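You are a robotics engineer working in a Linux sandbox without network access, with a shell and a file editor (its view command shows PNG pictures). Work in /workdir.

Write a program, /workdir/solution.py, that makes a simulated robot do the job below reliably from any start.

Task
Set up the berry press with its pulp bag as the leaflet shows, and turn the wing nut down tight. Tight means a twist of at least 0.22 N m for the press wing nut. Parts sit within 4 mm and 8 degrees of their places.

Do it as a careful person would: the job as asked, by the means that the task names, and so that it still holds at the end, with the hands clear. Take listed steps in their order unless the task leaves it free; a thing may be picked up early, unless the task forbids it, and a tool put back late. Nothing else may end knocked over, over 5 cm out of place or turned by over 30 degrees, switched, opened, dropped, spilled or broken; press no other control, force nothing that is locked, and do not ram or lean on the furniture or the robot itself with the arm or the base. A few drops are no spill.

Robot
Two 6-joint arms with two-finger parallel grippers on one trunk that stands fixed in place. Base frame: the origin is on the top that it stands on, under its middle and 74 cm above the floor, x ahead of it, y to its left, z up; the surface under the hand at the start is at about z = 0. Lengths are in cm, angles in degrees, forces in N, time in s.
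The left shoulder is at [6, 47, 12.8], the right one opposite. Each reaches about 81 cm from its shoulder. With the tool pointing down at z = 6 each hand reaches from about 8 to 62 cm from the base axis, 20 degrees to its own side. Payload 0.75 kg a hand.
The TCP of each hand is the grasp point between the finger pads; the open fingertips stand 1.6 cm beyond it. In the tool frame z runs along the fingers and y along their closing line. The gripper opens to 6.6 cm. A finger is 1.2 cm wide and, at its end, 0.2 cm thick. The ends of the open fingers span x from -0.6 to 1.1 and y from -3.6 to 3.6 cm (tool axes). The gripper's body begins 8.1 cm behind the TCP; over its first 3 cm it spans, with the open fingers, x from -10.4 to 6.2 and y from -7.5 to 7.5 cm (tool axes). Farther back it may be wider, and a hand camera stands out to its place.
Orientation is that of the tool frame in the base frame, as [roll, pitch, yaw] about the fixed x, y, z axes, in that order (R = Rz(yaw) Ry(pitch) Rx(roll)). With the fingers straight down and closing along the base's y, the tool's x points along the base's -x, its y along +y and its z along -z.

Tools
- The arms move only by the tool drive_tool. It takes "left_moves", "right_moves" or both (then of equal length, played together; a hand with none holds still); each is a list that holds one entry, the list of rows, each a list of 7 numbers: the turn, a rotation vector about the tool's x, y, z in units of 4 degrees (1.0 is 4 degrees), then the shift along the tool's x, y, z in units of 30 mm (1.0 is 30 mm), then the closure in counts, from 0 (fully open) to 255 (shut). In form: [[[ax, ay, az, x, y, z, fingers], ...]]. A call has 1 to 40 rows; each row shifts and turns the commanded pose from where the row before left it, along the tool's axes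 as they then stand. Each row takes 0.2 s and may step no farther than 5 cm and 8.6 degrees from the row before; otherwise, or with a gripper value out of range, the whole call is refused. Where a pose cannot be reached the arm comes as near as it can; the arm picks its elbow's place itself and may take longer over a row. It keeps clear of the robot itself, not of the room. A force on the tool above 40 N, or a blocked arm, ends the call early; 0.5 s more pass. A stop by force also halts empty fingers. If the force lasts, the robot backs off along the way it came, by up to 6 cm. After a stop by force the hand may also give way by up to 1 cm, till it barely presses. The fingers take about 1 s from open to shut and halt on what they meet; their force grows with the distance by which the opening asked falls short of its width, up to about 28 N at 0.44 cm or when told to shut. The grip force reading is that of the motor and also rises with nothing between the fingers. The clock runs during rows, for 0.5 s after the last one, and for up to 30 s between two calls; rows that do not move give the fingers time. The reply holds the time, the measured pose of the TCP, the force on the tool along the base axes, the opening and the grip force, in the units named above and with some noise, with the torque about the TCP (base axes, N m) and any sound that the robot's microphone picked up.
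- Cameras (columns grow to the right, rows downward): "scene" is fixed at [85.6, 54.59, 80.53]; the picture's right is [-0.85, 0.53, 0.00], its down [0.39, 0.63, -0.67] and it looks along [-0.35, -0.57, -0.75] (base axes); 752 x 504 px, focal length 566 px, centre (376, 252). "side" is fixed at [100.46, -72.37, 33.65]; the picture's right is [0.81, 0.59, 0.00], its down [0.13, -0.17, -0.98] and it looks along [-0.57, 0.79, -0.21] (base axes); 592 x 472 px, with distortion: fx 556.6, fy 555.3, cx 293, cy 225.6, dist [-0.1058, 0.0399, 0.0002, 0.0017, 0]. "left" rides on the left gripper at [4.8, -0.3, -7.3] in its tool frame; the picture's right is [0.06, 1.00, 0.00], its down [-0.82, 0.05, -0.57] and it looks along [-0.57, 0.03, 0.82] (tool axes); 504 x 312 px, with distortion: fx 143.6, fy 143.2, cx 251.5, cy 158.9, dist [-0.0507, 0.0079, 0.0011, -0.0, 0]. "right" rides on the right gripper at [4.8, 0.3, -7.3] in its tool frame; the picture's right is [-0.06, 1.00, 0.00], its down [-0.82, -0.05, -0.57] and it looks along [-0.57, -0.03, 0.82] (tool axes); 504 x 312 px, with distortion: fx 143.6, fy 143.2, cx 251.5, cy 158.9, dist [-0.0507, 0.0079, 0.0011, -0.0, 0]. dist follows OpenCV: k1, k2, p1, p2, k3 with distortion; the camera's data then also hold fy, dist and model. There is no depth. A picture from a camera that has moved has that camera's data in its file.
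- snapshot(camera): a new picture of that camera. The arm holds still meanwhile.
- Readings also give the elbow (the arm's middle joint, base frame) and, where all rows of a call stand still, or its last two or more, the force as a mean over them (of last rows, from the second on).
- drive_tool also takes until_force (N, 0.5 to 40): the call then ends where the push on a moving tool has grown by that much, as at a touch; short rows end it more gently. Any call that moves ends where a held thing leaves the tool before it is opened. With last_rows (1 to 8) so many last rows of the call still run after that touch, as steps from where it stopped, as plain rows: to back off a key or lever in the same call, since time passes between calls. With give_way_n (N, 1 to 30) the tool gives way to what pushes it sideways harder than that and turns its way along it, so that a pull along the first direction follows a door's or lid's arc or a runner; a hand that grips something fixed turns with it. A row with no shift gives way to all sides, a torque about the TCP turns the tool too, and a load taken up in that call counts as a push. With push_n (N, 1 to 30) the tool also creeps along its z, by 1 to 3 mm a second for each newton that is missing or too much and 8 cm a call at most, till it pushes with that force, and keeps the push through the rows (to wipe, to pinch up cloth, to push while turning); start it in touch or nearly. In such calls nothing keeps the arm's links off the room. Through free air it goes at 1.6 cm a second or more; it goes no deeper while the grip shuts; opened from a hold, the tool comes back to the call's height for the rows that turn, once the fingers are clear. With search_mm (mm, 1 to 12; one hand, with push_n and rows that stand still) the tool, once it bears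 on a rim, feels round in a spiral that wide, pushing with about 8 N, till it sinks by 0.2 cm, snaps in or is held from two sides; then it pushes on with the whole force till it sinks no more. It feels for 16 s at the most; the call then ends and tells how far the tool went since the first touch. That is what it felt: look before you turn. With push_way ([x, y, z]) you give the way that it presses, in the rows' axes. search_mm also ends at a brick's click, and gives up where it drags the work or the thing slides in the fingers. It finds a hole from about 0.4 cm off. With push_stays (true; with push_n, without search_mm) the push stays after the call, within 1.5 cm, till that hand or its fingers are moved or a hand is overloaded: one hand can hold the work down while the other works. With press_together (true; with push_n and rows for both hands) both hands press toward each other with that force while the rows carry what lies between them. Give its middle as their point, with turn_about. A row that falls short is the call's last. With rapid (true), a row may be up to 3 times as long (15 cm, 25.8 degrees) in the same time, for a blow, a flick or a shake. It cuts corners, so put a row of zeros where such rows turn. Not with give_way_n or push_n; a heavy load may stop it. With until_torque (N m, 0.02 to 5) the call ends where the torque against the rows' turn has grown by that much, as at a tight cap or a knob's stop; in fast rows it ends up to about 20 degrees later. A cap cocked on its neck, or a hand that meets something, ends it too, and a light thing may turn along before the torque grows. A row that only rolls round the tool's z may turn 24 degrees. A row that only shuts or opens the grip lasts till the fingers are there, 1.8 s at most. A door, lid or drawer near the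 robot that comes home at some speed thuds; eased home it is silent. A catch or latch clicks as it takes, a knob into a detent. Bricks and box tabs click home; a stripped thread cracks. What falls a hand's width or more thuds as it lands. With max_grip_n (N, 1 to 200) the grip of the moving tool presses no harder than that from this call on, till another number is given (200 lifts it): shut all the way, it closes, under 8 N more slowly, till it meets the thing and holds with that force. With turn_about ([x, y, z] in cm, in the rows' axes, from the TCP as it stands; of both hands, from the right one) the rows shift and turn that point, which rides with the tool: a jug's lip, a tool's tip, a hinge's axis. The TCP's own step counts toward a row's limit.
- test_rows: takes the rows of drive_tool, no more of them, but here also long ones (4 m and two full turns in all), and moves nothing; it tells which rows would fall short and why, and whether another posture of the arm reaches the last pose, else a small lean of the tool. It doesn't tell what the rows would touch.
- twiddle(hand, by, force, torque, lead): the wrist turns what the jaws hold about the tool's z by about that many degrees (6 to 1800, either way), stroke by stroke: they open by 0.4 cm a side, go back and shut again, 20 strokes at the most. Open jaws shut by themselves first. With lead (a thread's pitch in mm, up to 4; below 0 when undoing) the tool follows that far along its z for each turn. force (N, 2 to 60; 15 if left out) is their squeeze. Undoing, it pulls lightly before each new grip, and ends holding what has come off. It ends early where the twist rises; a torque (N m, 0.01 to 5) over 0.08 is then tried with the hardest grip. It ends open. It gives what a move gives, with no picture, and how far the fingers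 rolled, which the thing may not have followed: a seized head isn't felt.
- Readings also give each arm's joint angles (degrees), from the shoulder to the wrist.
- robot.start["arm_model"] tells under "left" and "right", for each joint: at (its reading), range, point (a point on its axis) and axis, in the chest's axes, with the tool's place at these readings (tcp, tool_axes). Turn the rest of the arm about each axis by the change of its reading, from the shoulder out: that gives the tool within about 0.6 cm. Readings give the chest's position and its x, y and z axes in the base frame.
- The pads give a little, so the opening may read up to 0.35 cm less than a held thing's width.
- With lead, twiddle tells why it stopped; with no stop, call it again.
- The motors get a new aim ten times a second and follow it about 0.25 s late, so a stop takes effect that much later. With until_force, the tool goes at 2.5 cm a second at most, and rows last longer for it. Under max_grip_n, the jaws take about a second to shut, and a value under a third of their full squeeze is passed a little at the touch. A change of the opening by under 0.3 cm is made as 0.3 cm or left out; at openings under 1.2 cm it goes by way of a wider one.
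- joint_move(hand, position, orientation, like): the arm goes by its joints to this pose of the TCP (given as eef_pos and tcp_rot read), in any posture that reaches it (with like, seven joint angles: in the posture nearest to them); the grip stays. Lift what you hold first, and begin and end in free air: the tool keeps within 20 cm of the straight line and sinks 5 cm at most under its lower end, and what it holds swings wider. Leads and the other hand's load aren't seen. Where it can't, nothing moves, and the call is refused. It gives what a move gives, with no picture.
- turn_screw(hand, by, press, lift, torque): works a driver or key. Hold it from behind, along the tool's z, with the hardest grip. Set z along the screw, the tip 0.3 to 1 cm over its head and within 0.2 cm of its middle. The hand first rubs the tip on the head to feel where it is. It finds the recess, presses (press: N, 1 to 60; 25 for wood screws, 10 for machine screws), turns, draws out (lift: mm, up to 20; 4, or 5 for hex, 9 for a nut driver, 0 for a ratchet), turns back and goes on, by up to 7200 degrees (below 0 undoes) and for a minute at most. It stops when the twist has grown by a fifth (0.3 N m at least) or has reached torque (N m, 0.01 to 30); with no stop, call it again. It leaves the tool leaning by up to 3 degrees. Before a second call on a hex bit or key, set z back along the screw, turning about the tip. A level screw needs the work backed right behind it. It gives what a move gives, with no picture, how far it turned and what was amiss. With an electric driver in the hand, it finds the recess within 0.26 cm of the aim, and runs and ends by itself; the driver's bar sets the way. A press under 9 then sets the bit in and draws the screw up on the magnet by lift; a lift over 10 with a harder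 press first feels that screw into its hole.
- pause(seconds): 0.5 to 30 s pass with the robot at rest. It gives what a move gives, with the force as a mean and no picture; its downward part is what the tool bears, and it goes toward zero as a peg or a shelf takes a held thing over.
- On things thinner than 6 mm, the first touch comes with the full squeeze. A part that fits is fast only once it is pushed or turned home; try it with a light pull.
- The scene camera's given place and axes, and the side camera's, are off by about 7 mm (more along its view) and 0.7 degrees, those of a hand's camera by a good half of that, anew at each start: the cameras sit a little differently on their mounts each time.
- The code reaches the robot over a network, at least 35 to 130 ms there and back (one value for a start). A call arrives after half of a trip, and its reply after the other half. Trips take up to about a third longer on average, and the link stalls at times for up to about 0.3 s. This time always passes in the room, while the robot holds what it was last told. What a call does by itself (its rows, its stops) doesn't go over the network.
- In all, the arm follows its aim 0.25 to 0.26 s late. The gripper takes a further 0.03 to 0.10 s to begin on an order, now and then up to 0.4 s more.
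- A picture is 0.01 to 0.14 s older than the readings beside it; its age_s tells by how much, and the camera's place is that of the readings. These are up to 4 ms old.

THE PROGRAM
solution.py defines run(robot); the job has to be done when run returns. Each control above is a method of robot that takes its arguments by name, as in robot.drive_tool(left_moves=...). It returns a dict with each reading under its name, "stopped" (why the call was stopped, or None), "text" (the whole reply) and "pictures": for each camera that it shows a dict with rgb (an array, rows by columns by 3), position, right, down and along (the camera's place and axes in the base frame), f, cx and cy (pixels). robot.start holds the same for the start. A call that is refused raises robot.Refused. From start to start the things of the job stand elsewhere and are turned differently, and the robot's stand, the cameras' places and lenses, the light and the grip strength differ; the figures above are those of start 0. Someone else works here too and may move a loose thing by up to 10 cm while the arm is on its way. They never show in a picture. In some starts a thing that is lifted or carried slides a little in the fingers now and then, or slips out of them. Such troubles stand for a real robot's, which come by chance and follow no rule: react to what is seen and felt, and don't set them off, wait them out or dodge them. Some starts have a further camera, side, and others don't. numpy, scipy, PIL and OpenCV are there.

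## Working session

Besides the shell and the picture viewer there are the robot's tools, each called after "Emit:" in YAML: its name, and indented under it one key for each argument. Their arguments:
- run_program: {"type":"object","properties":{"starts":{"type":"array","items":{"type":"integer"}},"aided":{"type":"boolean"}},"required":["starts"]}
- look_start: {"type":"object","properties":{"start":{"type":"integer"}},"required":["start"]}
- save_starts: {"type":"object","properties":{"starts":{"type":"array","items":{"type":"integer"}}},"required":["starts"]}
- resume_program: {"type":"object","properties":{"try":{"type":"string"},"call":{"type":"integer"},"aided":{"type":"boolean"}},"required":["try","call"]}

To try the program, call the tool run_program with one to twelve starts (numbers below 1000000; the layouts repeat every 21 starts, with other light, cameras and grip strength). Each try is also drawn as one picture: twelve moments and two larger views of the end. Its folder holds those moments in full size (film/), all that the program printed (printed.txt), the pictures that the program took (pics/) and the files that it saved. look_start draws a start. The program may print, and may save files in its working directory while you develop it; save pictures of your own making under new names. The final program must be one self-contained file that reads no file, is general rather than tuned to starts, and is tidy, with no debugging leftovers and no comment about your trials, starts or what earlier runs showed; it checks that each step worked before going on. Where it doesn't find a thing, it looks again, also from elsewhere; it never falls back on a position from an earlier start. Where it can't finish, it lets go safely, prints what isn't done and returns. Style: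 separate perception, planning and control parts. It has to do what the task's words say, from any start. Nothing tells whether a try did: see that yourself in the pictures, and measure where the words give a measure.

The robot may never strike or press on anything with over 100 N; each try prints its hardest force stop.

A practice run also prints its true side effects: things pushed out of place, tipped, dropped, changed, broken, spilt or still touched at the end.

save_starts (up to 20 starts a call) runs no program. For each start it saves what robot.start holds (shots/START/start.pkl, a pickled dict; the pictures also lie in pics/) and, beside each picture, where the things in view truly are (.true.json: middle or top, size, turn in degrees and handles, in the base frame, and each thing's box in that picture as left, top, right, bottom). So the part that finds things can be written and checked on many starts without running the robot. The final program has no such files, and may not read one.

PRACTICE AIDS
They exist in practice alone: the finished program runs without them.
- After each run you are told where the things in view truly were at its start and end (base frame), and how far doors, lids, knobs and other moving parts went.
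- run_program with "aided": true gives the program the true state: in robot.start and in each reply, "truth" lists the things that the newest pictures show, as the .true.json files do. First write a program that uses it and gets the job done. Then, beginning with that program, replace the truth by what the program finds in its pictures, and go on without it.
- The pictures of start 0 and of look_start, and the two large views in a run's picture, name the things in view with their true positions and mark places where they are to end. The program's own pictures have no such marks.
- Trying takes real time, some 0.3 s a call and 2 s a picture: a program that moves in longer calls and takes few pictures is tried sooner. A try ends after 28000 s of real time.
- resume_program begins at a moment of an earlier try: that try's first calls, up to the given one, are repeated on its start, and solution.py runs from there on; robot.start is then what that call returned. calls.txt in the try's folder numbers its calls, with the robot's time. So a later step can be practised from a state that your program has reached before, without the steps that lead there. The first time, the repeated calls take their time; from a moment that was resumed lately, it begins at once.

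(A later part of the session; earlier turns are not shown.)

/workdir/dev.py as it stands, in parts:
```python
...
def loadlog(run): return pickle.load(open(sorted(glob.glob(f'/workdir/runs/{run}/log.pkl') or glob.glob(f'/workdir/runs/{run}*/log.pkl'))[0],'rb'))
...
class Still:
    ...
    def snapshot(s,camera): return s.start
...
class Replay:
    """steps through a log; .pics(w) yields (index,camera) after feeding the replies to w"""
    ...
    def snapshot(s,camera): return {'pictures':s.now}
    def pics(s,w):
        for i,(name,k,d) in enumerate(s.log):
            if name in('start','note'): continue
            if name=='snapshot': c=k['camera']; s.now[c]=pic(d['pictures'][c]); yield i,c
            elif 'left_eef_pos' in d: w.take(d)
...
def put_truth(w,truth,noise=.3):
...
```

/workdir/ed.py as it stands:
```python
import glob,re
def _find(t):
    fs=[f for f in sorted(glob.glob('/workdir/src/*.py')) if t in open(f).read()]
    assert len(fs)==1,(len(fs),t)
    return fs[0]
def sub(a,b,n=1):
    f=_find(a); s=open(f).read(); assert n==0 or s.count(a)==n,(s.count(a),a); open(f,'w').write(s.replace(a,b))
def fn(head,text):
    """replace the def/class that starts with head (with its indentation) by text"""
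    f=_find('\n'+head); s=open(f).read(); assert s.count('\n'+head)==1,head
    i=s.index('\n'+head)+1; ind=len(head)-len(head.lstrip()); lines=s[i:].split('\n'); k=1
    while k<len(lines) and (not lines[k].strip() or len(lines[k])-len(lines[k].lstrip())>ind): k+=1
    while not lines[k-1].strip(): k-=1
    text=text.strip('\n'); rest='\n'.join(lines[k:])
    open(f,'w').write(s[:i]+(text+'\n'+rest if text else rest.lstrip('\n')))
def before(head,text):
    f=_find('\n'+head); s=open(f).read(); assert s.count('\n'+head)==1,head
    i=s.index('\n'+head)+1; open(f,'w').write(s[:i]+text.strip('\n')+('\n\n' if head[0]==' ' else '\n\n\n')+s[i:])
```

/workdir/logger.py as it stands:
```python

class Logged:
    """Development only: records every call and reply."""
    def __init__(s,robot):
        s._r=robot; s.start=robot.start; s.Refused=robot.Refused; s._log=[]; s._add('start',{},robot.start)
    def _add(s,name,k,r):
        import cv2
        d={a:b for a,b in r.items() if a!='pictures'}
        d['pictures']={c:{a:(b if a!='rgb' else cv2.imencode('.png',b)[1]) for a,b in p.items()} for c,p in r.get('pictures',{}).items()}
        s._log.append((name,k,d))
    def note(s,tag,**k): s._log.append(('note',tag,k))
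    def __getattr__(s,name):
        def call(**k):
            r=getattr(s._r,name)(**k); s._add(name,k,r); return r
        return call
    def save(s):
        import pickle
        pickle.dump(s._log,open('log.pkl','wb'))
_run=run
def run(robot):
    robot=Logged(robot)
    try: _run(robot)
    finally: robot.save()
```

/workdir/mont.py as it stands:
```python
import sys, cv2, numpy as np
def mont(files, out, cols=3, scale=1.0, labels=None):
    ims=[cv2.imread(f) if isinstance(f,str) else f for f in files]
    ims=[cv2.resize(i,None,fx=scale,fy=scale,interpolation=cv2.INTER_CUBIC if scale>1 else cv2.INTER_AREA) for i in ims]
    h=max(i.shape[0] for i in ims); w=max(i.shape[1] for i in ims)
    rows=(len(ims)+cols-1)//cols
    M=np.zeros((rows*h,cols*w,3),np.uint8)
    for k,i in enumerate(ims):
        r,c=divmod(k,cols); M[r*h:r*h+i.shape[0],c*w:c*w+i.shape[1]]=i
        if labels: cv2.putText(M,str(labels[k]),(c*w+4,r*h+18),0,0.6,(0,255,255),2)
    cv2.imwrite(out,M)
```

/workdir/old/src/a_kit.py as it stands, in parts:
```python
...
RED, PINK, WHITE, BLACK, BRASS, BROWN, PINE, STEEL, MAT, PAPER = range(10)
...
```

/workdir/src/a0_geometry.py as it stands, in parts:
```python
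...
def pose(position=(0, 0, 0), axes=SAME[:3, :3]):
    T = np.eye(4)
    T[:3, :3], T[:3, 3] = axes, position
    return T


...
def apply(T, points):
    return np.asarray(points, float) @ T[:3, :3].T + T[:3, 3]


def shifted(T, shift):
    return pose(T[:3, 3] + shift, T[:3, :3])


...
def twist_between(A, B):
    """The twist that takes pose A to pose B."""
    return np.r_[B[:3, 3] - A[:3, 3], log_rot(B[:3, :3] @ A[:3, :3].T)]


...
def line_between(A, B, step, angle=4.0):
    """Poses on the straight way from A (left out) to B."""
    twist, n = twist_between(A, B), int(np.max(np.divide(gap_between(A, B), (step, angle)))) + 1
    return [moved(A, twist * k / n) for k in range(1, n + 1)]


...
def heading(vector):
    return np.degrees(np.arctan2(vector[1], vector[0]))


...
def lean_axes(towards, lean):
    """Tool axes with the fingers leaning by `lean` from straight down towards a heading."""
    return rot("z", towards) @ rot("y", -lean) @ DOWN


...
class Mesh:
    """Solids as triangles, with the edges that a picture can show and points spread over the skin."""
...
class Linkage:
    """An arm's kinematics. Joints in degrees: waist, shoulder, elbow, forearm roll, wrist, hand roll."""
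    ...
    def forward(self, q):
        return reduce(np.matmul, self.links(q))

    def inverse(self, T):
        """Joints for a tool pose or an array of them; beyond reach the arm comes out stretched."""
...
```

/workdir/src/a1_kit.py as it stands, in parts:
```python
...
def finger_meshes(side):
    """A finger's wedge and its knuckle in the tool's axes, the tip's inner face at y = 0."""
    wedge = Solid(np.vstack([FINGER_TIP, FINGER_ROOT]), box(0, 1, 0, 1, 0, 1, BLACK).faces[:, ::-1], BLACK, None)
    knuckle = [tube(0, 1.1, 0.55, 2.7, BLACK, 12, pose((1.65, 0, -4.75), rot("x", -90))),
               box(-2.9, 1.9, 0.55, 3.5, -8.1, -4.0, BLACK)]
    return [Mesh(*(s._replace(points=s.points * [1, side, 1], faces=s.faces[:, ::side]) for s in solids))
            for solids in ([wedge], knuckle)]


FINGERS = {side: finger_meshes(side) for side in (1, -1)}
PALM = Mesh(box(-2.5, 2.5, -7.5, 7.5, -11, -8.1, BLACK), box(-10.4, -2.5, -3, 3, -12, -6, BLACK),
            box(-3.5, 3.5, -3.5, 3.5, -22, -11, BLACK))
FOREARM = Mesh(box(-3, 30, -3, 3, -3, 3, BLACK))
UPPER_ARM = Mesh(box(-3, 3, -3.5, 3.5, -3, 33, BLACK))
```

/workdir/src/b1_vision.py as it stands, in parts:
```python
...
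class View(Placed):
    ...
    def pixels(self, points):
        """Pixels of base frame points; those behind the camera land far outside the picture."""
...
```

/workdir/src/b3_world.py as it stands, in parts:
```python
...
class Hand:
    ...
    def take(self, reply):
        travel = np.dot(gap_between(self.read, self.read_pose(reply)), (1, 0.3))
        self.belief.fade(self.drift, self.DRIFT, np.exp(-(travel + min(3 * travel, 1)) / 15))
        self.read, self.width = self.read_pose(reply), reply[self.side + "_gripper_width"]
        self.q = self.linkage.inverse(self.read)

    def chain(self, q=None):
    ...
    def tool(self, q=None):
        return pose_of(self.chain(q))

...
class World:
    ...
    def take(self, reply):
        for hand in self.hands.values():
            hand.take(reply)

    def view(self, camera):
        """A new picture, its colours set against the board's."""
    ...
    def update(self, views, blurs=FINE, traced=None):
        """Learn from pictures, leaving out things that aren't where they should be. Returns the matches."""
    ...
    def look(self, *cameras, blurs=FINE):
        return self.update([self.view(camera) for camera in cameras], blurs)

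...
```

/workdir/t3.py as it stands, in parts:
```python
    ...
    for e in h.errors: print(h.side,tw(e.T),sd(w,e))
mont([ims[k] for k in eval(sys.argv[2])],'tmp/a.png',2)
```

```bash
cd /workdir && cat > src/d0_control.py <<'E'


# =============================================================================
# Control: servoing an arm whose joints sag and stick
# =============================================================================

class Setback(Exception):
    """A step went wrong in a way that a new look and another try may mend."""


def sag(q):
    """How far the arm's own weight turns each joint (degrees)."""
    s, c = np.sin(np.radians(q)), np.cos(np.radians(q))
    level, steep = np.sin(np.radians(q[1] + q[2])), -np.cos(np.radians(q[1] + q[2]))
    hand = level * c[4] - steep * s[4] * c[3]
    return np.array([0, 0.17 * c[1] + 0.85 * s[1] + 0.45 * level + 0.2 * hand, 0.75 * level + 0.2 * hand,
                     -0.5 * level * s[4] * s[3], 0.5 * (level * c[4] * c[3] - steep * s[4]), 0])


class Arm:
    """Each joint is aimed beyond where it is wanted, by a learned lead for either way of turning."""

    FRICTION = np.array([0.22, 0.72, 0.48, 0.2, 0.15, 0.36])

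    def __init__(self, robot, world, side):
        self.robot, self.world, self.side, self.hand = robot, world, side, world.hands[side]
        self.leads, self.ways = np.outer((-1, 1), self.FRICTION), np.zeros(6)
        self.wanted, self.aim, self.closure = self.hand.q, None, 0

    def aim_for(self, q):
        self.ways = np.clip(self.ways + 12 * (q - self.wanted), -1, 1)
        self.wanted = q
        lead = self.leads.mean(0) + self.ways * (self.leads[1] - self.leads[0]) / 2
        return self.hand.linkage.forward(q - sag(q) + lead)

    def synchronise(self):
        """Set the robot's commanded pose, from which all rows count, to where the arm is."""
        self.wanted, self.ways = self.hand.q, np.zeros(6)
        aim = self.aim_for(self.wanted)
        self.world.take(self.robot.joint_move(
            hand=self.side, position=aim[:3, 3].tolist(), like=self.hand.angles,
            orientation=Rotation.from_matrix(aim[:3, :3]).as_euler("xyz", degrees=True).tolist()))
        self.aim = aim

    def drive(self, path, **options):
        """Pass through wanted joint angles, a row for each."""
        if self.aim is None:
            self.synchronise()
        rows = []
        for q in path:
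            for aim in line_between(self.aim, self.aim_for(q), 4.8, 8.4):
                step = twist_between(SAME, inv(self.aim) @ aim)
                rows.append(np.r_[np.degrees(step[3:]) / 4, step[:3] / 3, self.closure].tolist())
                self.aim = aim
        for first in range(0, len(rows), 40):
            reply = self.robot.drive_tool(**{self.side + "_moves": [rows[first:first + 40]]}, **options)
            self.world.take(reply)
            if reply["stopped"]:
                self.aim = None
                raise Setback(f"the {self.side} arm stopped: {reply['stopped']}")

    def learn(self, q, gain=0.8):
        """Correct the leads by how far the joints have ended from q, and turn them towards it."""
        error = self.hand.q - q
        self.leads -= gain * error * (0.65 + np.outer((-0.35, 0.35), self.ways))
        half = np.clip((self.leads[1] - self.leads[0]) / 2, 0.5 * self.FRICTION, 1.4 * self.FRICTION)
        self.leads = np.clip(self.leads.mean(0), -1.5, 1.5) + np.outer((-1, 1), half)
        self.wanted = self.wanted + error
E
python - <<'E'
from ed import *
sub('''        self.q = self.linkage.inverse(self.read)
''','''        self.q, self.angles = self.linkage.inverse(self.read), list(reply[self.side + "_joint angles"])
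''')
sub('''for s in solids))
            for solids in ([wedge], knuckle)]''','''for s in solids), smooth=True)
            for solids in ([wedge], knuckle)]''')
E
cat > build.py <<'E'
import sys,glob
s=''.join(open(f).read() for f in sorted(glob.glob('src/*.py')))
if 'final' not in sys.argv:
    for f in sys.argv[1:]: s+='\n\n'+open(f).read()
    s+=open('logger.py').read()
compile(s,'solution.py','exec'); open('solution.py','w').write(s)
E
cat > ex5.py <<'E'
def run(robot):
    w=World(robot); A={s:Arm(robot,w,s) for s in w.hands}; rng=np.random.default_rng(1)
    def go(a,T):
        q=a.hand.linkage.inverse(T); n=int(np.abs(q-a.wanted).max()/3)+3; q0=a.wanted
        a.drive([q0+(q-q0)*(.5-.5*np.cos(np.pi*k/n)) for k in range(1,n+1)]); note(a,'go',q); return q
    def note(a,tag,q): robot.note(tag,side=a.side,q=q,m=a.hand.q,u=a.hand.linkage.inverse(a.aim),ways=a.ways)
    L,R=A['left'],A['right']
    go(L,pose([45,30,26],lean_axes(-25,30))); go(R,pose([45,-30,26],lean_axes(25,30)))
    for a,s in ((L,1),(R,-1)):
        for k in range(6):
            p=np.array([rng.uniform(40,55),s*rng.uniform(0,25),rng.uniform(24,28)]); T=pose(p,lean_axes(heading(p-a.hand.linkage.shoulder)+rng.uniform(-30,30),rng.uniform(30,55)))
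            q=go(a,T)
            for i in range(7):
                a.learn(q); a.drive([q]); note(a,'settle',q)
            for i in range(8):
                a.learn(q); T=shifted(T,-.25*UP); q=a.hand.linkage.inverse(T); a.drive([q]); note(a,'down',q)
        go(a,pose([45,s*30,26],lean_axes(-s*25,30)))
    for az in (-90,0,90):
        go(L,pose([52,14,16],lean_axes(az,0)))
        go(R,pose([52,-6,23],lean_axes(90,65))); robot.snapshot(camera='right'); robot.snapshot(camera='side'); robot.snapshot(camera='scene')
E
python build.py ex5.py
```

```text
(no output)
```

Emit:
run_program:
  starts: [0,21]
  aided: true

```text
start 0: the program ran to its end; ended at 250 s after 213 calls; force stops 0; side effects: none; picture: runs/009_start0/film.png
truly, at the start (base frame, cm): berry press base middle [40.2, -1.3, 9.3], turned 87.0 degrees; drain grate middle [53.1, -13.5, 2.2], turned 87.0 degrees; berry pulp bag middle [51.0, -31.5, 2.9], turned 25.0 degrees; slatted press drum middle [35.6, -22.1, 4.4], turned 87.0 degrees; half-round press plate middle [33.9, 16.0, 2.5], turned 87.0 degrees; press block middle [39.5, 25.0, 1.9], turned 89.0 degrees; half-round press plate middle [52.3, 15.6, 2.5], turned 103.0 degrees; press block middle [29.7, 29.8, 1.9], turned -81.0 degrees; press yoke middle [57.2, -2.7, 2.2], turned 30.0 degrees; thrust ring middle [41.1, 31.1, 1.4], turned -81.0 degrees; press wing nut middle [50.6, 34.9, 1.7], turned -98.0 degrees; leaflet middle [18.3, -0.2, 14.2], turned 87.0 degrees; project board middle [34.7, -1.0, 0.5], turned 87.0 degrees
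truly, at the end (base frame, cm): berry press base middle [40.2, -1.3, 9.3], turned 87.0 degrees; drain grate middle [53.1, -13.5, 2.2], turned 87.0 degrees; berry pulp bag middle [51.0, -31.5, 2.9], turned 25.0 degrees; slatted press drum middle [35.6, -22.1, 4.4], turned 87.0 degrees; half-round press plate middle [33.9, 16.0, 2.5], turned 87.0 degrees; press block middle [39.5, 25.0, 1.9], turned 89.0 degrees; half-round press plate middle [52.3, 15.6, 2.5], turned 103.0 degrees; press block middle [29.7, 29.8, 1.9], turned -81.0 degrees; press yoke middle [57.2, -2.7, 2.2], turned 30.0 degrees; thrust ring middle [41.1, 31.1, 1.4], turned -81.0 degrees; press wing nut middle [50.6, 34.9, 1.7], turned -98.0 degrees; project board middle [34.7, -1.0, 0.5], turned 87.0 degrees; leaflet middle [18.3, -0.2, 14.2], turned 87.0 degrees

start 21: the program ran to its end; ended at 245 s after 213 calls; force stops 0; side effects: none; picture: runs/009_start21/film.png
truly, at the start (base frame, cm): berry press base middle [40.2, -1.3, 9.3], turned 87.0 degrees; drain grate middle [53.1, -13.5, 2.2], turned 87.0 degrees; berry pulp bag middle [51.0, -31.5, 2.9], turned 25.0 degrees; slatted press drum middle [35.6, -22.1, 4.4], turned 87.0 degrees; half-round press plate middle [33.9, 16.0, 2.5], turned 87.0 degrees; press block middle [39.5, 25.0, 1.9], turned 89.0 degrees; half-round press plate middle [52.3, 15.6, 2.5], turned 103.0 degrees; press block middle [29.7, 29.8, 1.9], turned -81.0 degrees; press yoke middle [57.2, -2.7, 2.2], turned 30.0 degrees; thrust ring middle [41.1, 31.1, 1.4], turned -81.0 degrees; press wing nut middle [50.6, 34.9, 1.7], turned -98.0 degrees; leaflet middle [18.3, -0.2, 14.2], turned 87.0 degrees; project board middle [34.7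, -1.0, 0.5], turned 87.0 degrees
truly, at the end (base frame, cm): berry press base middle [40.2, -1.3, 9.3], turned 87.0 degrees; drain grate middle [53.1, -13.5, 2.2], turned 87.0 degrees; berry pulp bag middle [51.0, -31.5, 2.9], turned 25.0 degrees; slatted press drum middle [35.6, -22.1, 4.4], turned 87.0 degrees; half-round press plate middle [33.9, 16.0, 2.5], turned 87.0 degrees; press block middle [39.5, 25.0, 1.9], turned 89.0 degrees; half-round press plate middle [52.3, 15.6, 2.5], turned 103.0 degrees; press block middle [29.7, 29.8, 1.9], turned -81.0 degrees; press yoke middle [57.2, -2.7, 2.2], turned 30.0 degrees; thrust ring middle [41.1, 31.1, 1.4], turned -81.0 degrees; press wing nut middle [50.6, 34.9, 1.7], turned -98.0 degrees; project board middle [34.7, -1.0, 0.5], turned 87.0 degrees; leaflet middle [18.3, -0.2, 14.2], turned 87.0 degrees
```

```bash
cd /workdir && export OMP_NUM_THREADS=1 OPENBLAS_NUM_THREADS=1; cat > t4.py <<'E'
from dev import *
lk=Linkage([0,0,0])
for run in sys.argv[1:]:
    N=[e for e in loadlog(run) if e[0]=='note']; seqs=[]
    for e in N:
        if e[1]=='go': seqs.append([])
        seqs[-1].append(e[2])
    seqs=[s for s in seqs if len(s)>5]
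    E=np.array([[lk.forward(d['m'])[:3,3]-lk.forward(d['q'])[:3,3] for d in s] for s in seqs])*10
    print(run,'horiz mm'); print(np.round(np.linalg.norm(E[...,:2],axis=2),1)); print('z rms',np.sqrt((E[...,2]**2).mean(0)))
    print('joint rms'); print(np.sqrt(np.mean([[(d['m']-d['q'])**2 for d in s] for s in seqs],0)).T)
for d in seqs[3]: print(d['m']-d['q'],d['u']-d['m']+sag(d['q']),d['ways'])
E
python t4.py 009_start0 009_start21
```

```text
009_start0 horiz mm
[[1.7 1.  0.8 0.6 0.6 0.4 1.6 0.9 1.1 0.4 0.6 0.8 1.  0.9 0.7 0.4]
 [0.6 0.6 0.2 0.7 0.7 0.7 0.7 0.9 0.7 0.6 1.  0.6 0.3 0.5 0.4 0.8]
 [0.9 0.2 0.2 0.5 1.4 0.3 0.3 0.3 0.4 0.4 1.3 0.8 1.4 1.4 0.9 0.6]
 [1.2 0.3 1.  0.6 0.4 0.5 0.4 1.1 0.4 0.4 0.2 0.4 1.2 1.  0.6 0.8]
 [1.  0.6 1.  0.4 0.5 0.7 0.8 0.9 1.3 0.8 0.7 0.5 0.1 0.5 0.3 0.5]
 [1.4 0.3 1.2 0.2 1.1 1.2 0.3 0.7 0.4 0.2 0.9 0.5 0.5 0.6 0.6 1.4]
 [2.4 1.6 1.  1.9 0.1 0.9 0.6 0.3 0.8 1.6 0.5 0.6 0.6 1.1 0.6 0.6]
 [0.9 1.2 0.8 0.8 0.5 0.5 0.2 1.3 2.5 2.2 0.5 1.1 0.5 0.5 0.7 0.8]
 [4.2 2.7 1.3 0.3 1.1 0.8 1.3 1.1 0.8 1.5 1.  0.1 0.6 0.5 0.8 0.7]
 [1.  1.  0.4 0.3 0.6 1.9 0.5 0.3 0.4 0.7 1.5 0.3 0.4 0.6 0.6 0.4]
 [2.5 1.1 1.2 0.2 0.6 0.5 1.5 1.2 1.5 0.6 0.5 0.2 0.2 0.2 0.1 0.3]
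 [0.8 0.7 2.2 0.7 1.3 0.7 0.6 1.1 0.3 0.7 0.5 1.2 0.6 0.4 0.7 0.6]]
z rms [1.81 2.08 3.61 3.3  3.37 3.5  3.65 3.97 7.52 7.61 3.41 3.48 3.52 3.63 3.5  3.31]
joint rms
[[0.14 0.08 0.07 0.07 0.08 0.09 0.09 0.08 0.06 0.05 0.05 0.05 0.04 0.04 0.03 0.06]
 [0.88 0.48 0.72 0.62 0.5  0.5  0.37 0.22 0.46 0.61 0.65 0.63 0.49 0.3  0.12 0.17]
 [1.49 1.16 1.97 1.73 1.51 1.51 1.19 1.08 2.22 2.47 1.84 1.79 1.51 1.12 0.75 0.83]
 [0.18 0.15 0.25 0.19 0.23 0.29 0.29 0.26 0.25 0.21 0.22 0.15 0.19 0.18 0.22 0.25]
 [0.91 0.47 0.86 0.72 0.61 0.62 0.47 0.45 1.08 1.23 0.85 0.76 0.67 0.44 0.34 0.35]
 [0.25 0.26 0.24 0.21 0.25 0.2  0.16 0.12 0.35 0.17 0.2  0.15 0.22 0.24 0.26 0.22]]
009_start21 horiz mm
[[2.5 1.1 2.2 1.7 0.7 0.8 0.9 0.4 0.6 1.1 1.  0.9 1.5 1.  0.9 2.2]
 [0.3 0.7 0.6 0.1 0.3 0.3 0.8 1.  0.3 0.4 0.8 0.8 1.  0.6 0.3 0.3]
 [0.5 0.9 1.1 2.3 0.4 1.2 1.9 1.  1.1 1.7 0.4 0.3 1.  0.4 1.8 0.8]
 [1.2 0.6 1.2 1.3 0.3 0.6 1.9 1.  0.3 1.2 1.6 0.7 0.7 1.8 1.9 0.5]
 [2.  0.9 0.6 1.2 0.8 0.9 0.7 0.6 0.9 0.7 0.8 2.  0.6 0.5 1.2 2.4]
 [1.  0.3 1.1 1.  0.3 0.9 0.9 0.9 0.4 0.4 1.1 0.8 0.1 0.4 0.5 0.9]
 [1.7 0.3 0.3 0.3 1.1 1.5 1.6 1.  0.9 0.8 0.2 0.6 1.4 0.6 1.5 0.3]
 [2.7 2.3 2.4 0.8 0.7 0.5 0.9 1.  1.4 1.1 1.4 1.4 0.4 1.4 1.5 1.7]
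 [4.8 2.8 1.5 0.3 1.1 0.5 0.9 0.6 2.6 0.9 0.4 0.6 0.5 0.6 0.9 0.2]
 [0.9 1.1 1.8 1.  1.5 1.  0.8 0.4 0.9 1.3 0.9 0.8 0.3 0.4 0.6 0.8]
 [1.3 0.3 1.  1.7 0.9 0.4 1.  2.  0.2 0.2 0.2 1.2 0.5 0.3 0.7 0.4]
 [1.5 1.  0.9 1.7 0.2 1.5 0.9 0.3 1.  0.7 0.5 0.8 0.6 0.2 0.6 0.8]]
z rms [2.44 2.67 3.36 7.53 5.67 5.49 3.79 3.69 3.89 3.39 2.85 2.88 5.18 7.84 3.62 3.27]
joint rms
[[0.15 0.13 0.13 0.11 0.06 0.07 0.1  0.09 0.09 0.1  0.09 0.08 0.06 0.05 0.09 0.07]
 [1.22 1.06 0.76 0.66 0.78 0.67 0.67 0.65 0.65 0.43 0.58 0.44 0.55 0.83 0.87 0.65]
 [2.59 2.48 1.98 2.55 2.49 2.23 1.91 1.88 1.74 1.36 1.57 1.31 1.94 2.95 2.23 1.77]
 [0.25 0.35 0.23 0.24 0.23 0.23 0.35 0.35 0.28 0.21 0.23 0.25 0.26 0.16 0.27 0.29]
 [1.25 1.18 0.83 1.16 1.18 0.96 0.83 0.82 0.7  0.54 0.65 0.53 0.85 1.47 1.   0.71]
 [0.36 0.46 0.22 0.17 0.22 0.24 0.36 0.26 0.32 0.18 0.24 0.24 0.18 0.16 0.24 0.21]]
[ 0.03  0.34 -0.43  0.28  0.37 -0.29] [-0.31  0.23  0.33 -0.23 -0.08  0.4 ] [-1.  1. -1. -1.  1.  1.]
[-0.01  0.17  0.22  0.03 -0.24 -0.19] [-0.29 -1.01  0.67 -0.2   0.11  0.53] [-1. -1.  1. -1. -1.  1.]
[-0.14  0.23 -0.01  0.09  0.03 -0.12] [-0.11 -1.21  0.21 -0.28  0.12  0.61] [-0.83 -1.   -1.   -1.    1.    1.  ]
[-0.09  0.13 -0.46 -0.06  0.2   0.26] [ 0.29 -1.29  0.71 -0.2  -0.1   0.33] [ 0.82 -1.   -0.83 -1.    0.68  1.  ]
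[-0.11 -0.08 -0.33  0.28  0.15 -0.47] [ 0.42 -1.18  1.27 -0.36 -0.27  0.3 ] [ 1.   -1.    1.   -0.29 -1.   -1.  ]
[ 0.11 -0.17  0.42 -0.27 -0.52  0.16] [ 0.29 -0.35  0.79 -0.11  0.27  0.37] [ 1.   -0.02  1.   -1.   -1.    1.  ]
[ 0.13 -0.03  0.12  0.19  0.11  0.11] [-0.12  0.3   0.3  -0.07  0.1  -0.  ] [-0.28  1.   -1.    1.    1.   -0.89]
[-0.01  0.2  -0.21 -0.22  0.05 -0.17] [-0.23  0.09  0.53  0.    0.    0.18] [-1.    1.   -1.   -1.   -0.36 -1.  ]
[ 0.03  0.18 -0.38  0.03  0.36  0.03] [-0.25 -1.33  1.32  0.06 -0.38  0.45] [-0.94 -1.    1.    0.93 -1.    1.  ]
[-0.14 -0.17  0.22  0.16 -0.05 -0.11] [-0.11 -1.13  1.02 -0.2  -0.26  0.58] [-1.   -1.    1.   -0.22 -1.    1.  ]
[-0.14 -0.1   0.7  -0.11 -0.51  0.54] [ 0.36 -0.46  0.36 -0.1   0.24  0.02] [ 0.73 -0.07  1.   -1.   -1.    1.  ]
[-0.04 -0.03  0.1  -0.    0.1  -0.03] [ 0.42 -0.37  0.31 -0.09 -0.01 -0.08] [ 1.    0.1   0.   -0.47 -1.   -1.  ]
[ 0.05  0.11 -0.06  0.02  0.   -0.14] [ 0.36 -0.88  0.66 -0.17  0.    0.4 ] [ 1.  -0.5  1.  -1.  -1.   1. ]
[ 0.08 -0.57  0.41  0.11 -0.26  0.12] [ 0.14 -0.59  0.23 -0.27  0.27  0.25] [ 0.39 -1.    1.   -1.   -1.    1.  ]
[ 0.12 -0.57  0.13 -0.1   0.12  0.35] [-0.17  0.86  0.29 -0.15  0.05 -0.07] [-0.62  1.    1.   -1.   -1.    1.  ]
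[ 0.09 -0.3   0.48 -0.28 -0.44  0.15] [-0.31  1.05 -0.13  0.15  0.52 -0.42] [-1.    1.    1.   -0.61 -1.   -1.  ]
```

```bash
cd /workdir && export OMP_NUM_THREADS=1 OPENBLAS_NUM_THREADS=1; cat > t4.py <<'E'
from dev import *
lk=Linkage([0,0,0])
for run in sys.argv[1:]:
    L=loadlog(run); seqs=[]
    for i,e in enumerate(L):
        if e[0]!='note': continue
        if e[1]=='go': seqs.append([])
        seqs[-1].append(dict(e[2],r=L[i-1][2],k=L[i-1][1]))
    seqs=[s for s in seqs if len(s)>5]
    for s in seqs:
        E=np.array([twist_between(lk.forward(d['q']),lk.forward(d['m'])) for d in s]); E[:,:3]*=10; E[:,3:]=np.degrees(E[:,3:])
        print(np.round(s[0]['q']),np.sqrt((E[1:]**2).mean(0)))
for d in seqs[3][:10]: print(d['m'],d['r'][d['side']+'_joint angles'],d['r'][d['side']+'_eef_pos'],d['r'][d['side']+'_tcp_rot'],d['r']['right_eef_pos'],d['r']['right_tcp_rot'],d['r']['right_joint angles'])
E
python t4.py 009_start0
```

```text
[-38.   2.  92.  25.  56. -44.] [0.48 0.71 1.09 0.19 0.18 0.18]
[-34.   4.  85.   2.  60.  -4.] [0.37 0.54 1.3  0.14 0.19 0.11]
[-41.  18.  69.  15.  59. -26.] [0.4  0.72 1.29 0.19 0.16 0.19]
[-43.  27.  54. -14.  65.  24.] [0.49 0.49 1.15 0.15 0.12 0.08]
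[-51.  22.  69.  41.  50. -55.] [0.44 0.54 1.05 0.14 0.12 0.15]
[-29.  11.  88. -39.  38.  50.] [0.35 0.71 0.89 0.23 0.23 0.17]
[ 42.  23.  62.  19.  53. -27.] [0.79 0.61 1.63 0.17 0.13 0.14]
[44. 50. 11. -2. 87.  3.] [ 0.62  0.95 13.94  1.15  1.12  0.09]
[ 37.   0.  97. -27.  37.  36.] [0.93 0.63 2.26 0.34 0.22 0.26]
[ 47.   8.  86. -32.  44.  44.] [0.54 0.6  0.86 0.12 0.15 0.17]
[ 27.  10.  80.  15.  58. -27.] [0.57 0.61 1.16 0.13 0.15 0.17]
[ 27.  -8. 100.  26.  54. -41.] [0.74 0.57 1.51 0.21 0.25 0.18]
[-42.62  26.8   53.87 -14.43  65.66  24.29] [42.7, 26.9, 0.0, 53.8, 14.3, 65.7, -24.2] [46.69, 3.38, 25.66] [-179.9, 36.5, 115.1] [44.99, -29.81, 26.17] [179.8, 30.4, -155.1] [23.3, -6.5, 0.0, 96.3, 1.2, 59.9, -2.0]
[-42.65  27.09  53.37 -14.16  65.76  23.79] [42.7, 27.3, 0.0, 53.1, 14.1, 65.9, -23.8] [46.83, 3.33, 25.67] [-179.9, 36.5, 115.5] [44.99, -29.81, 26.17] [179.8, 30.4, -155.1] [23.3, -6.5, 0.0, 96.3, 1.2, 59.9, -2.0]
[-42.66  27.15  53.36 -14.12  65.59  23.93] [42.7, 27.3, 0.0, 53.2, 14.1, 65.6, -24.0] [46.88, 3.29, 25.65] [179.9, 36.6, 115.3] [44.99, -29.81, 26.17] [179.8, 30.4, -155.1] [23.3, -6.5, 0.0, 96.3, 1.2, 59.9, -2.0]
[-42.66  27.09  53.67 -14.2   65.48  24.02] [42.7, 27.3, 0.0, 53.4, 14.2, 65.6, -24.0] [46.83, 3.3, 25.52] [-180.0, 36.5, 115.3] [44.99, -29.81, 26.17] [179.8, 30.4, -155.1] [23.3, -6.5, 0.0, 96.3, 1.2, 59.9, -2.0]
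[-42.65  27.08  53.52 -14.25  65.65  24.1 ] [42.7, 27.2, 0.0, 53.4, 14.2, 65.6, -24.1] [46.81, 3.31, 25.6] [-180.0, 36.5, 115.2] [44.99, -29.81, 26.17] [179.8, 30.4, -155.1] [23.3, -6.5, 0.0, 96.3, 1.2, 59.9, -2.0]
[-42.64  26.82  53.85 -14.31  65.49  24.14] [42.7, 27.0, 0.0, 53.6, 14.3, 65.6, -24.2] [46.75, 3.36, 25.67] [-180.0, 36.6, 115.2] [44.99, -29.81, 26.17] [179.8, 30.4, -155.1] [23.3, -6.5, 0.0, 96.3, 1.2, 59.9, -2.0]
[-42.64  26.85  53.79 -14.35  65.44  24.16] [42.7, 27.0, 0.0, 53.7, 14.3, 65.4, -24.2] [46.77, 3.33, 25.7] [180.0, 36.7, 115.2] [44.99, -29.81, 26.17] [179.8, 30.4, -155.1] [23.3, -6.5, 0.0, 96.3, 1.2, 59.9, -2.0]
[-42.65  26.88  53.81 -14.32  65.05  24.06] [42.7, 27.0, 0.0, 53.7, 14.3, 65.1, -24.1] [46.86, 3.26, 25.73] [179.9, 37.0, 115.3] [44.99, -29.81, 26.17] [179.8, 30.4, -155.1] [23.3, -6.5, 0.0, 96.3, 1.2, 59.9, -2.0]
[-42.66  26.78  54.87 -14.32  64.73  24.35] [42.7, 27.0, 0.0, 54.7, 14.3, 64.8, -24.3] [46.76, 3.36, 25.14] [-180.0, 36.4, 115.2] [44.99, -29.81, 26.17] [179.8, 30.4, -155.1] [23.3, -6.5, 0.0, 96.3, 1.2, 59.9, -2.0]
[-42.61  26.82  55.01 -14.37  64.67  24.38] [42.6, 27.0, 0.0, 54.9, 14.3, 64.7, -24.4] [46.79, 3.39, 25.01] [-179.9, 36.3, 115.3] [44.99, -29.81, 26.17] [179.8, 30.4, -155.1] [23.3, -6.5, 0.0, 96.3, 1.2, 59.9, -2.0]
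```

```bash
cd /workdir && export OMP_NUM_THREADS=1 OPENBLAS_NUM_THREADS=1; cat > t5.py <<'E'
from dev import *
r=Replay('009_start21'); truth=Still(0).truth
w=World(r); put_truth(w,truth); w.look('scene','side',blurs=COARSE); ims=[]
for i,c in r.pics(w):
    v=w.view(c); w.update([v],COARSE); h=w.hands['left']; T=h.tool()
    if c=='scene': continue
    sc=4 if c=='right' else 4; size=170
    im=cv2.resize(np.clip(255*(v.rgb[:,:,::-1]/255)**.5,0,255).astype(np.uint8),None,fx=sc,fy=sc,interpolation=cv2.INTER_CUBIC)
    d=np.abs((v.T[:3,3]-T[:3,3])@T[:3,:3]); ax=0 if d[1]>d[0] else 1
    for u in range(-12,13,2):
        for z in range(-24,3,2):
            p=np.zeros(3); p[ax]=u; p[2]=z; x=(v.pixels(apply(T,p))+.5)*sc
            cv2.circle(im,tuple(x.astype(int)),2 if u%10 and z%10 else 3,(0,255,0) if u%10 and z%10 else (0,0,255),-1)
    c0=((v.pixels(apply(T,[0,0,-10]))-size/2)*sc).astype(int).clip(0); ims.append(im[c0[1]:c0[1]+size*sc,c0[0]:c0[0]+size*sc])
mont(ims,'tmp/a.png',3,.8)
E
python t5.py
```

```text
(no output)
```

View /workdir/tmp/a.png

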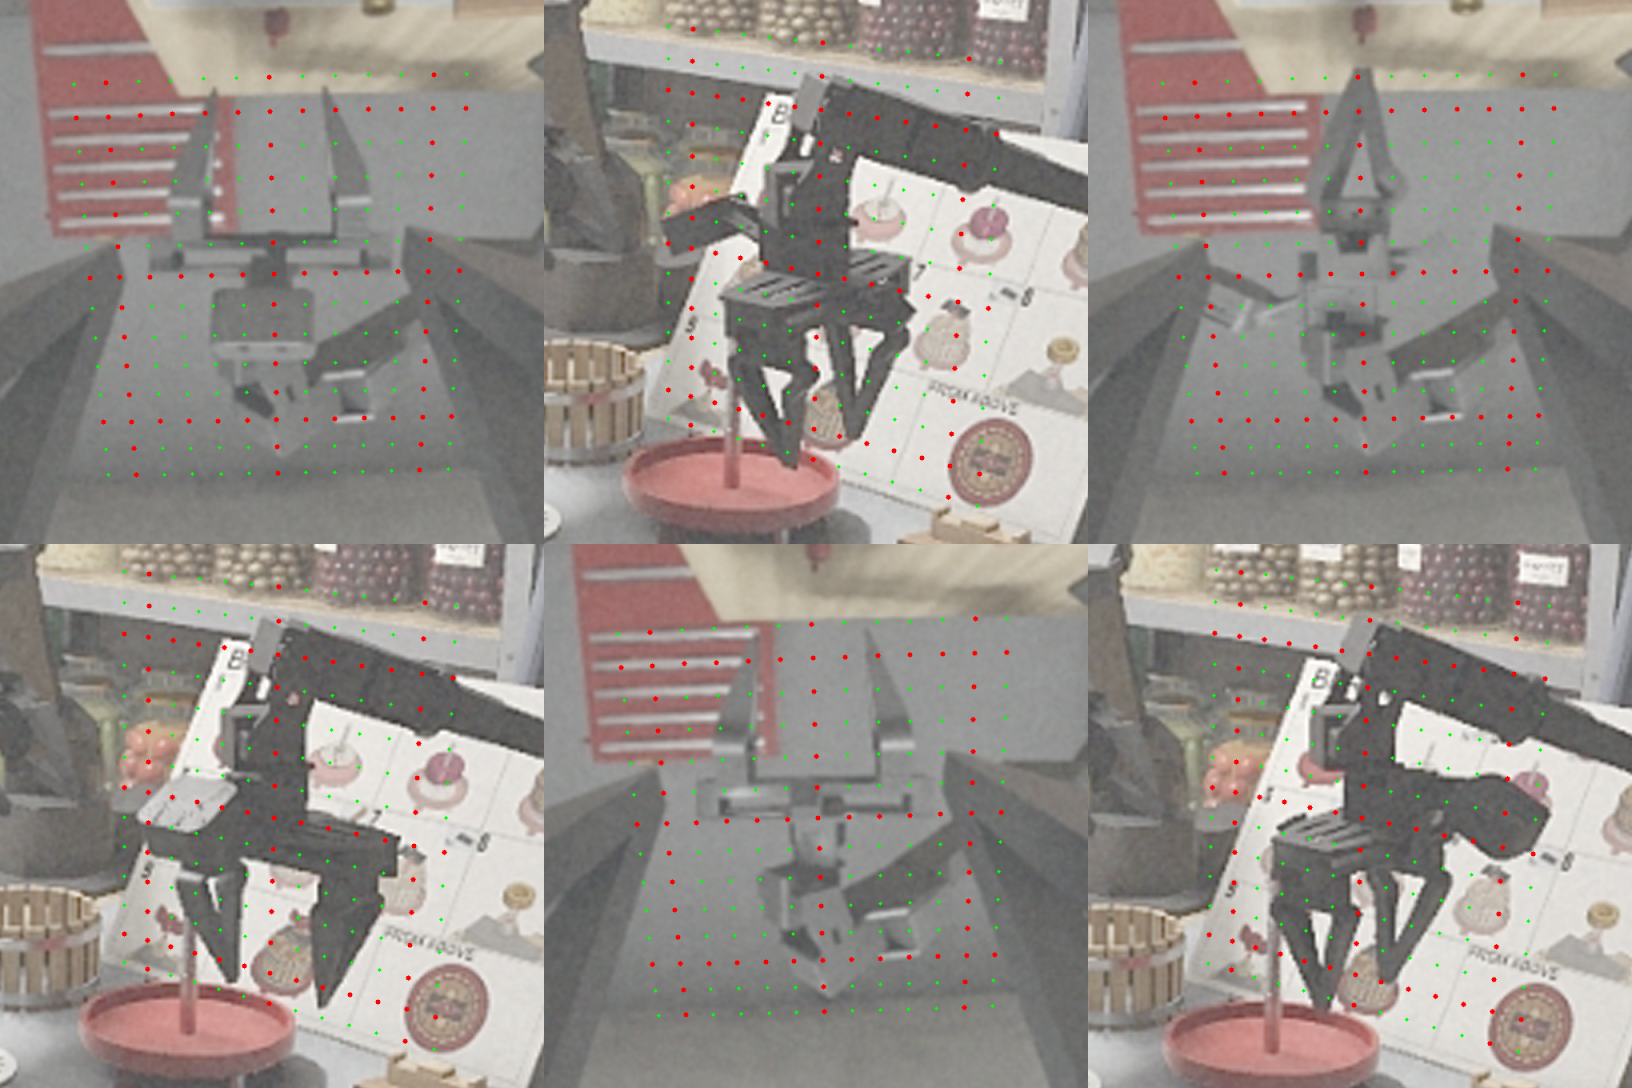

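```bash
cd /workdir && python - <<'E'
from ed import *
sub('self.ways + 12 * (q','self.ways + self.K * (q')
sub('    FRICTION = np','    K = 12\n    FRICTION = np')
sub('''PALM = Mesh(box(-2.5, 2.5, -7.5, 7.5, -11, -8.1, BLACK), box(-10.4, -2.5, -3, 3, -12, -6, BLACK),
            box(-3.5, 3.5, -3.5, 3.5, -22, -11, BLACK))''','''PALM = Mesh(box(-3.1, 3.1, -7.5, 7.5, -10.2, -8.1, BLACK), box(-10.6, -3.8, -2.3, 2.3, -14, -9.3, BLACK),
            box(-3.8, 2.3, -2.5, 2.5, -22, -10.2, BLACK))
LENS = Mesh(box(3, 6.2, -1.2, 1.2, -9.5, -7.3, BLACK))''')
sub("box(-2.9, 1.9, 0.55, 3.5, -8.1, -4.0, BLACK)","box(-2.6, 1.9, 0.55, 3.0, -8.1, -4.3, BLACK)")
sub("FOREARM = Mesh(box(-3, 30, -3, 3, -3, 3, BLACK))","FOREARM = Mesh(box(-3, 30, -2.7, 2.7, -2.7, 2.7, BLACK))")
E
cat > ex5.py <<'E'
def run(robot):
    w=World(robot); A={s:Arm(robot,w,s) for s in w.hands}
    def go(a,T):
        q=a.hand.linkage.inverse(T); n=int(np.abs(q-a.wanted).max()/3)+3; q0=a.wanted
        a.drive([q0+(q-q0)*(.5-.5*np.cos(np.pi*k/n)) for k in range(1,n+1)]); note(a,'go',q); return q
    def note(a,tag,q): robot.note(tag,side=a.side,q=q,m=a.hand.q,u=a.hand.linkage.inverse(a.aim),ways=a.ways,par=par)
    L,R=A['left'],A['right']; par=None
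    go(L,pose([45,30,26],lean_axes(-25,30))); go(R,pose([45,-30,26],lean_axes(25,30)))
    for par in ((.5,12),(.5,6),(.5,3),(.25,6),(.25,3),(.7,1.5),(0,0)):
      rng=np.random.default_rng(2); a=L; s=1
      for k in range(5):
            p=np.array([rng.uniform(38,48),s*rng.uniform(0,15),rng.uniform(24,28)]); T=pose(p,lean_axes(heading(p-a.hand.linkage.shoulder)+rng.uniform(-30,30),rng.uniform(35,55)))
            a.K=6; q=go(a,T); a.K=par[1]
            for i in range(7):
                a.learn(q,par[0]); a.drive([q]); note(a,'settle',q)
            a.K=par[1] or 6
            for i in range(7):
                a.learn(q,par[0]); T=shifted(T,-.25*UP); q=a.hand.linkage.inverse(T); a.drive([q]); note(a,'down',q)
E
python build.py ex5.py
cat > t4.py <<'E'
from dev import *
lk=Linkage([0,0,0])
for run in sys.argv[1:]:
    L=loadlog(run); seqs=[]
    for i,e in enumerate(L):
        if e[0]!='note': continue
        if e[1]=='go': seqs.append([])
        seqs[-1].append(dict(e[2],r=L[i-1][2],k=L[i-1][1]))
    seqs=[s for s in seqs if len(s)>5]
    for k in range(0,len(seqs),5):
        E=np.array([[twist_between(lk.forward(d['q']),lk.forward(d['m'])) for d in s] for s in seqs[k:k+5]])*10
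        h=np.sqrt((E[...,:2]**2).sum(2).mean(0)); print(seqs[k][0]['par'],np.round(h,1),'settle %.2f down %.2f z %.2f'%(h[3:8].mean(),h[10:].mean(),np.sqrt((E[:,3:,2]**2).mean())))
for d in seqs[-1][:8]: print(d['m']-d['q'],d['u']-d['q'])
E
```

```text
(no output)
```

Emit:
run_program:
  starts: [0,21]
  aided: true

```text
start 0: the program ran to its end; ended at 531 s after 529 calls; force stops 0; side effects: none; picture: runs/010_start0/film.png
truly, at the start (base frame, cm): berry press base middle [40.2, -1.3, 9.3], turned 87.0 degrees; drain grate middle [53.1, -13.5, 2.2], turned 87.0 degrees; berry pulp bag middle [51.0, -31.5, 2.9], turned 25.0 degrees; slatted press drum middle [35.6, -22.1, 4.4], turned 87.0 degrees; half-round press plate middle [33.9, 16.0, 2.5], turned 87.0 degrees; press block middle [39.5, 25.0, 1.9], turned 89.0 degrees; half-round press plate middle [52.3, 15.6, 2.5], turned 103.0 degrees; press block middle [29.7, 29.8, 1.9], turned -81.0 degrees; press yoke middle [57.2, -2.7, 2.2], turned 30.0 degrees; thrust ring middle [41.1, 31.1, 1.4], turned -81.0 degrees; press wing nut middle [50.6, 34.9, 1.7], turned -98.0 degrees; leaflet middle [18.3, -0.2, 14.2], turned 87.0 degrees; project board middle [34.7, -1.0, 0.5], turned 87.0 degrees
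truly, at the end (base frame, cm): berry press base middle [40.2, -1.3, 9.3], turned 87.0 degrees; drain grate middle [53.1, -13.5, 2.2], turned 87.0 degrees; berry pulp bag middle [51.0, -31.5, 2.9], turned 25.0 degrees; slatted press drum middle [35.6, -22.1, 4.4], turned 87.0 degrees; half-round press plate middle [33.9, 16.0, 2.5], turned 87.0 degrees; press block middle [39.5, 25.0, 1.9], turned 89.0 degrees; half-round press plate middle [52.3, 15.6, 2.5], turned 103.0 degrees; press block middle [29.7, 29.8, 1.9], turned -81.0 degrees; press yoke middle [57.2, -2.7, 2.2], turned 30.0 degrees; thrust ring middle [41.1, 31.1, 1.4], turned -81.0 degrees; press wing nut middle [50.6, 34.9, 1.7], turned -98.0 degrees; project board middle [34.7, -1.0, 0.5], turned 87.0 degrees; leaflet middle [18.3, -0.2, 14.2], turned 87.0 degrees

start 21: the program ran to its end; ended at 520 s after 529 calls; force stops 0; side effects: none; picture: runs/010_start21/film.png
truly, at the start (base frame, cm): berry press base middle [40.2, -1.3, 9.3], turned 87.0 degrees; drain grate middle [53.1, -13.5, 2.2], turned 87.0 degrees; berry pulp bag middle [51.0, -31.5, 2.9], turned 25.0 degrees; slatted press drum middle [35.6, -22.1, 4.4], turned 87.0 degrees; half-round press plate middle [33.9, 16.0, 2.5], turned 87.0 degrees; press block middle [39.5, 25.0, 1.9], turned 89.0 degrees; half-round press plate middle [52.3, 15.6, 2.5], turned 103.0 degrees; press block middle [29.7, 29.8, 1.9], turned -81.0 degrees; press yoke middle [57.2, -2.7, 2.2], turned 30.0 degrees; thrust ring middle [41.1, 31.1, 1.4], turned -81.0 degrees; press wing nut middle [50.6, 34.9, 1.7], turned -98.0 degrees; leaflet middle [18.3, -0.2, 14.2], turned 87.0 degrees; project board middle [34.7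, -1.0, 0.5], turned 87.0 degrees
truly, at the end (base frame, cm): berry press base middle [40.2, -1.3, 9.3], turned 87.0 degrees; drain grate middle [53.1, -13.5, 2.2], turned 87.0 degrees; berry pulp bag middle [51.0, -31.5, 2.9], turned 25.0 degrees; slatted press drum middle [35.6, -22.1, 4.4], turned 87.0 degrees; half-round press plate middle [33.9, 16.0, 2.5], turned 87.0 degrees; press block middle [39.5, 25.0, 1.9], turned 89.0 degrees; half-round press plate middle [52.3, 15.6, 2.5], turned 103.0 degrees; press block middle [29.7, 29.8, 1.9], turned -81.0 degrees; press yoke middle [57.2, -2.7, 2.2], turned 30.0 degrees; thrust ring middle [41.1, 31.1, 1.4], turned -81.0 degrees; press wing nut middle [50.6, 34.9, 1.7], turned -98.0 degrees; project board middle [34.7, -1.0, 0.5], turned 87.0 degrees; leaflet middle [18.3, -0.2, 14.2], turned 87.0 degrees
```

```bash
cd /workdir && python t4.py 010_start0 010_start21
```

```text
(0.5, 12) [1.2 0.8 1.  0.8 1.2 1.  0.6 0.6 0.9 0.6 0.9 1.1 0.7 1.  0.7] settle 0.85 down 0.89 z 0.98
(0.5, 6) [0.5 0.9 0.9 0.9 0.9 0.9 0.9 0.8 0.5 0.7 0.7 0.7 0.6 0.5 0.4] settle 0.88 down 0.55 z 1.04
(0.5, 3) [1.8 1.  0.7 1.2 1.6 1.4 1.4 1.3 0.9 0.7 1.  0.8 1.  0.9 1.5] settle 1.36 down 1.04 z 1.15
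(0.25, 6) [2.  1.6 0.9 0.8 0.6 1.  0.6 0.6 1.3 0.6 0.7 0.6 0.7 0.6 1. ] settle 0.73 down 0.70 z 0.89
(0.25, 3) [1.1 0.9 1.1 1.1 1.  1.4 1.3 1.3 1.3 0.9 0.6 0.4 0.8 1.1 1.2] settle 1.23 down 0.81 z 1.25
(0.7, 1.5) [2.7 1.  0.9 1.  0.7 1.2 0.9 1.2 0.8 1.6 1.2 0.9 0.9 0.8 0.8] settle 1.01 down 0.93 z 1.46
(0, 0) [3.  3.  3.  3.  3.  3.  3.  3.  2.7 2.2 2.1 2.3 2.3 2.4 2.2] settle 3.05 down 2.26 z 3.00
(0.5, 12) [1.2 0.9 1.3 0.7 0.8 0.7 0.5 1.1 1.1 0.8 0.6 1.1 1.1 0.6 1.1] settle 0.77 down 0.93 z 1.40
(0.5, 6) [1.1 1.  1.  1.2 1.6 0.9 1.  1.3 1.  1.2 0.7 1.3 0.9 0.7 1.1] settle 1.21 down 0.96 z 1.23
(0.5, 3) [1.7 1.2 1.3 1.3 1.3 1.5 1.3 1.9 1.3 1.  1.  1.2 1.1 0.9 0.7] settle 1.44 down 0.97 z 1.29
(0.25, 6) [1.5 1.4 1.3 1.  0.8 0.7 0.7 1.  1.  0.7 0.9 0.8 0.5 0.7 0.8] settle 0.86 down 0.76 z 1.09
(0.25, 3) [1.6 1.4 1.5 1.5 0.7 1.1 0.6 0.9 0.8 0.9 0.7 0.8 0.7 0.5 0.8] settle 0.94 down 0.70 z 1.39
(0.7, 1.5) [1.9 1.3 1.4 1.  1.1 0.9 1.1 1.  1.1 1.3 0.8 1.2 0.7 0.7 0.6] settle 1.04 down 0.79 z 1.57
(0, 0) [4.1 4.1 4.1 4.1 4.1 4.1 4.1 4.1 3.7 3.5 3.1 3.1 2.6 2.6 2.4] settle 4.07 down 2.76 z 2.58
[ 0.56 -0.33  0.1  -0.16  0.36  0.62] [ 0.17 -0.67 -1.21  0.26  0.21 -0.19]
[ 0.56 -0.33  0.1  -0.16  0.36  0.62] [ 0.17 -0.67 -1.21  0.26  0.21 -0.19]
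[ 0.56 -0.33  0.1  -0.16  0.36  0.62] [ 0.17 -0.67 -1.21  0.26  0.21 -0.19]
[ 0.56 -0.33  0.1  -0.16  0.36  0.62] [ 0.17 -0.67 -1.21  0.26  0.21 -0.19]
[ 0.56 -0.33  0.1  -0.16  0.36  0.62] [ 0.17 -0.67 -1.21  0.26  0.21 -0.19]
[ 0.56 -0.33  0.1  -0.16  0.36  0.62] [ 0.17 -0.67 -1.21  0.26  0.21 -0.19]
[ 0.56 -0.33  0.1  -0.16  0.36  0.62] [ 0.17 -0.67 -1.21  0.26  0.21 -0.19]
[ 0.56 -0.33  0.1  -0.16  0.36  0.62] [ 0.17 -0.67 -1.21  0.26  0.21 -0.19]
```

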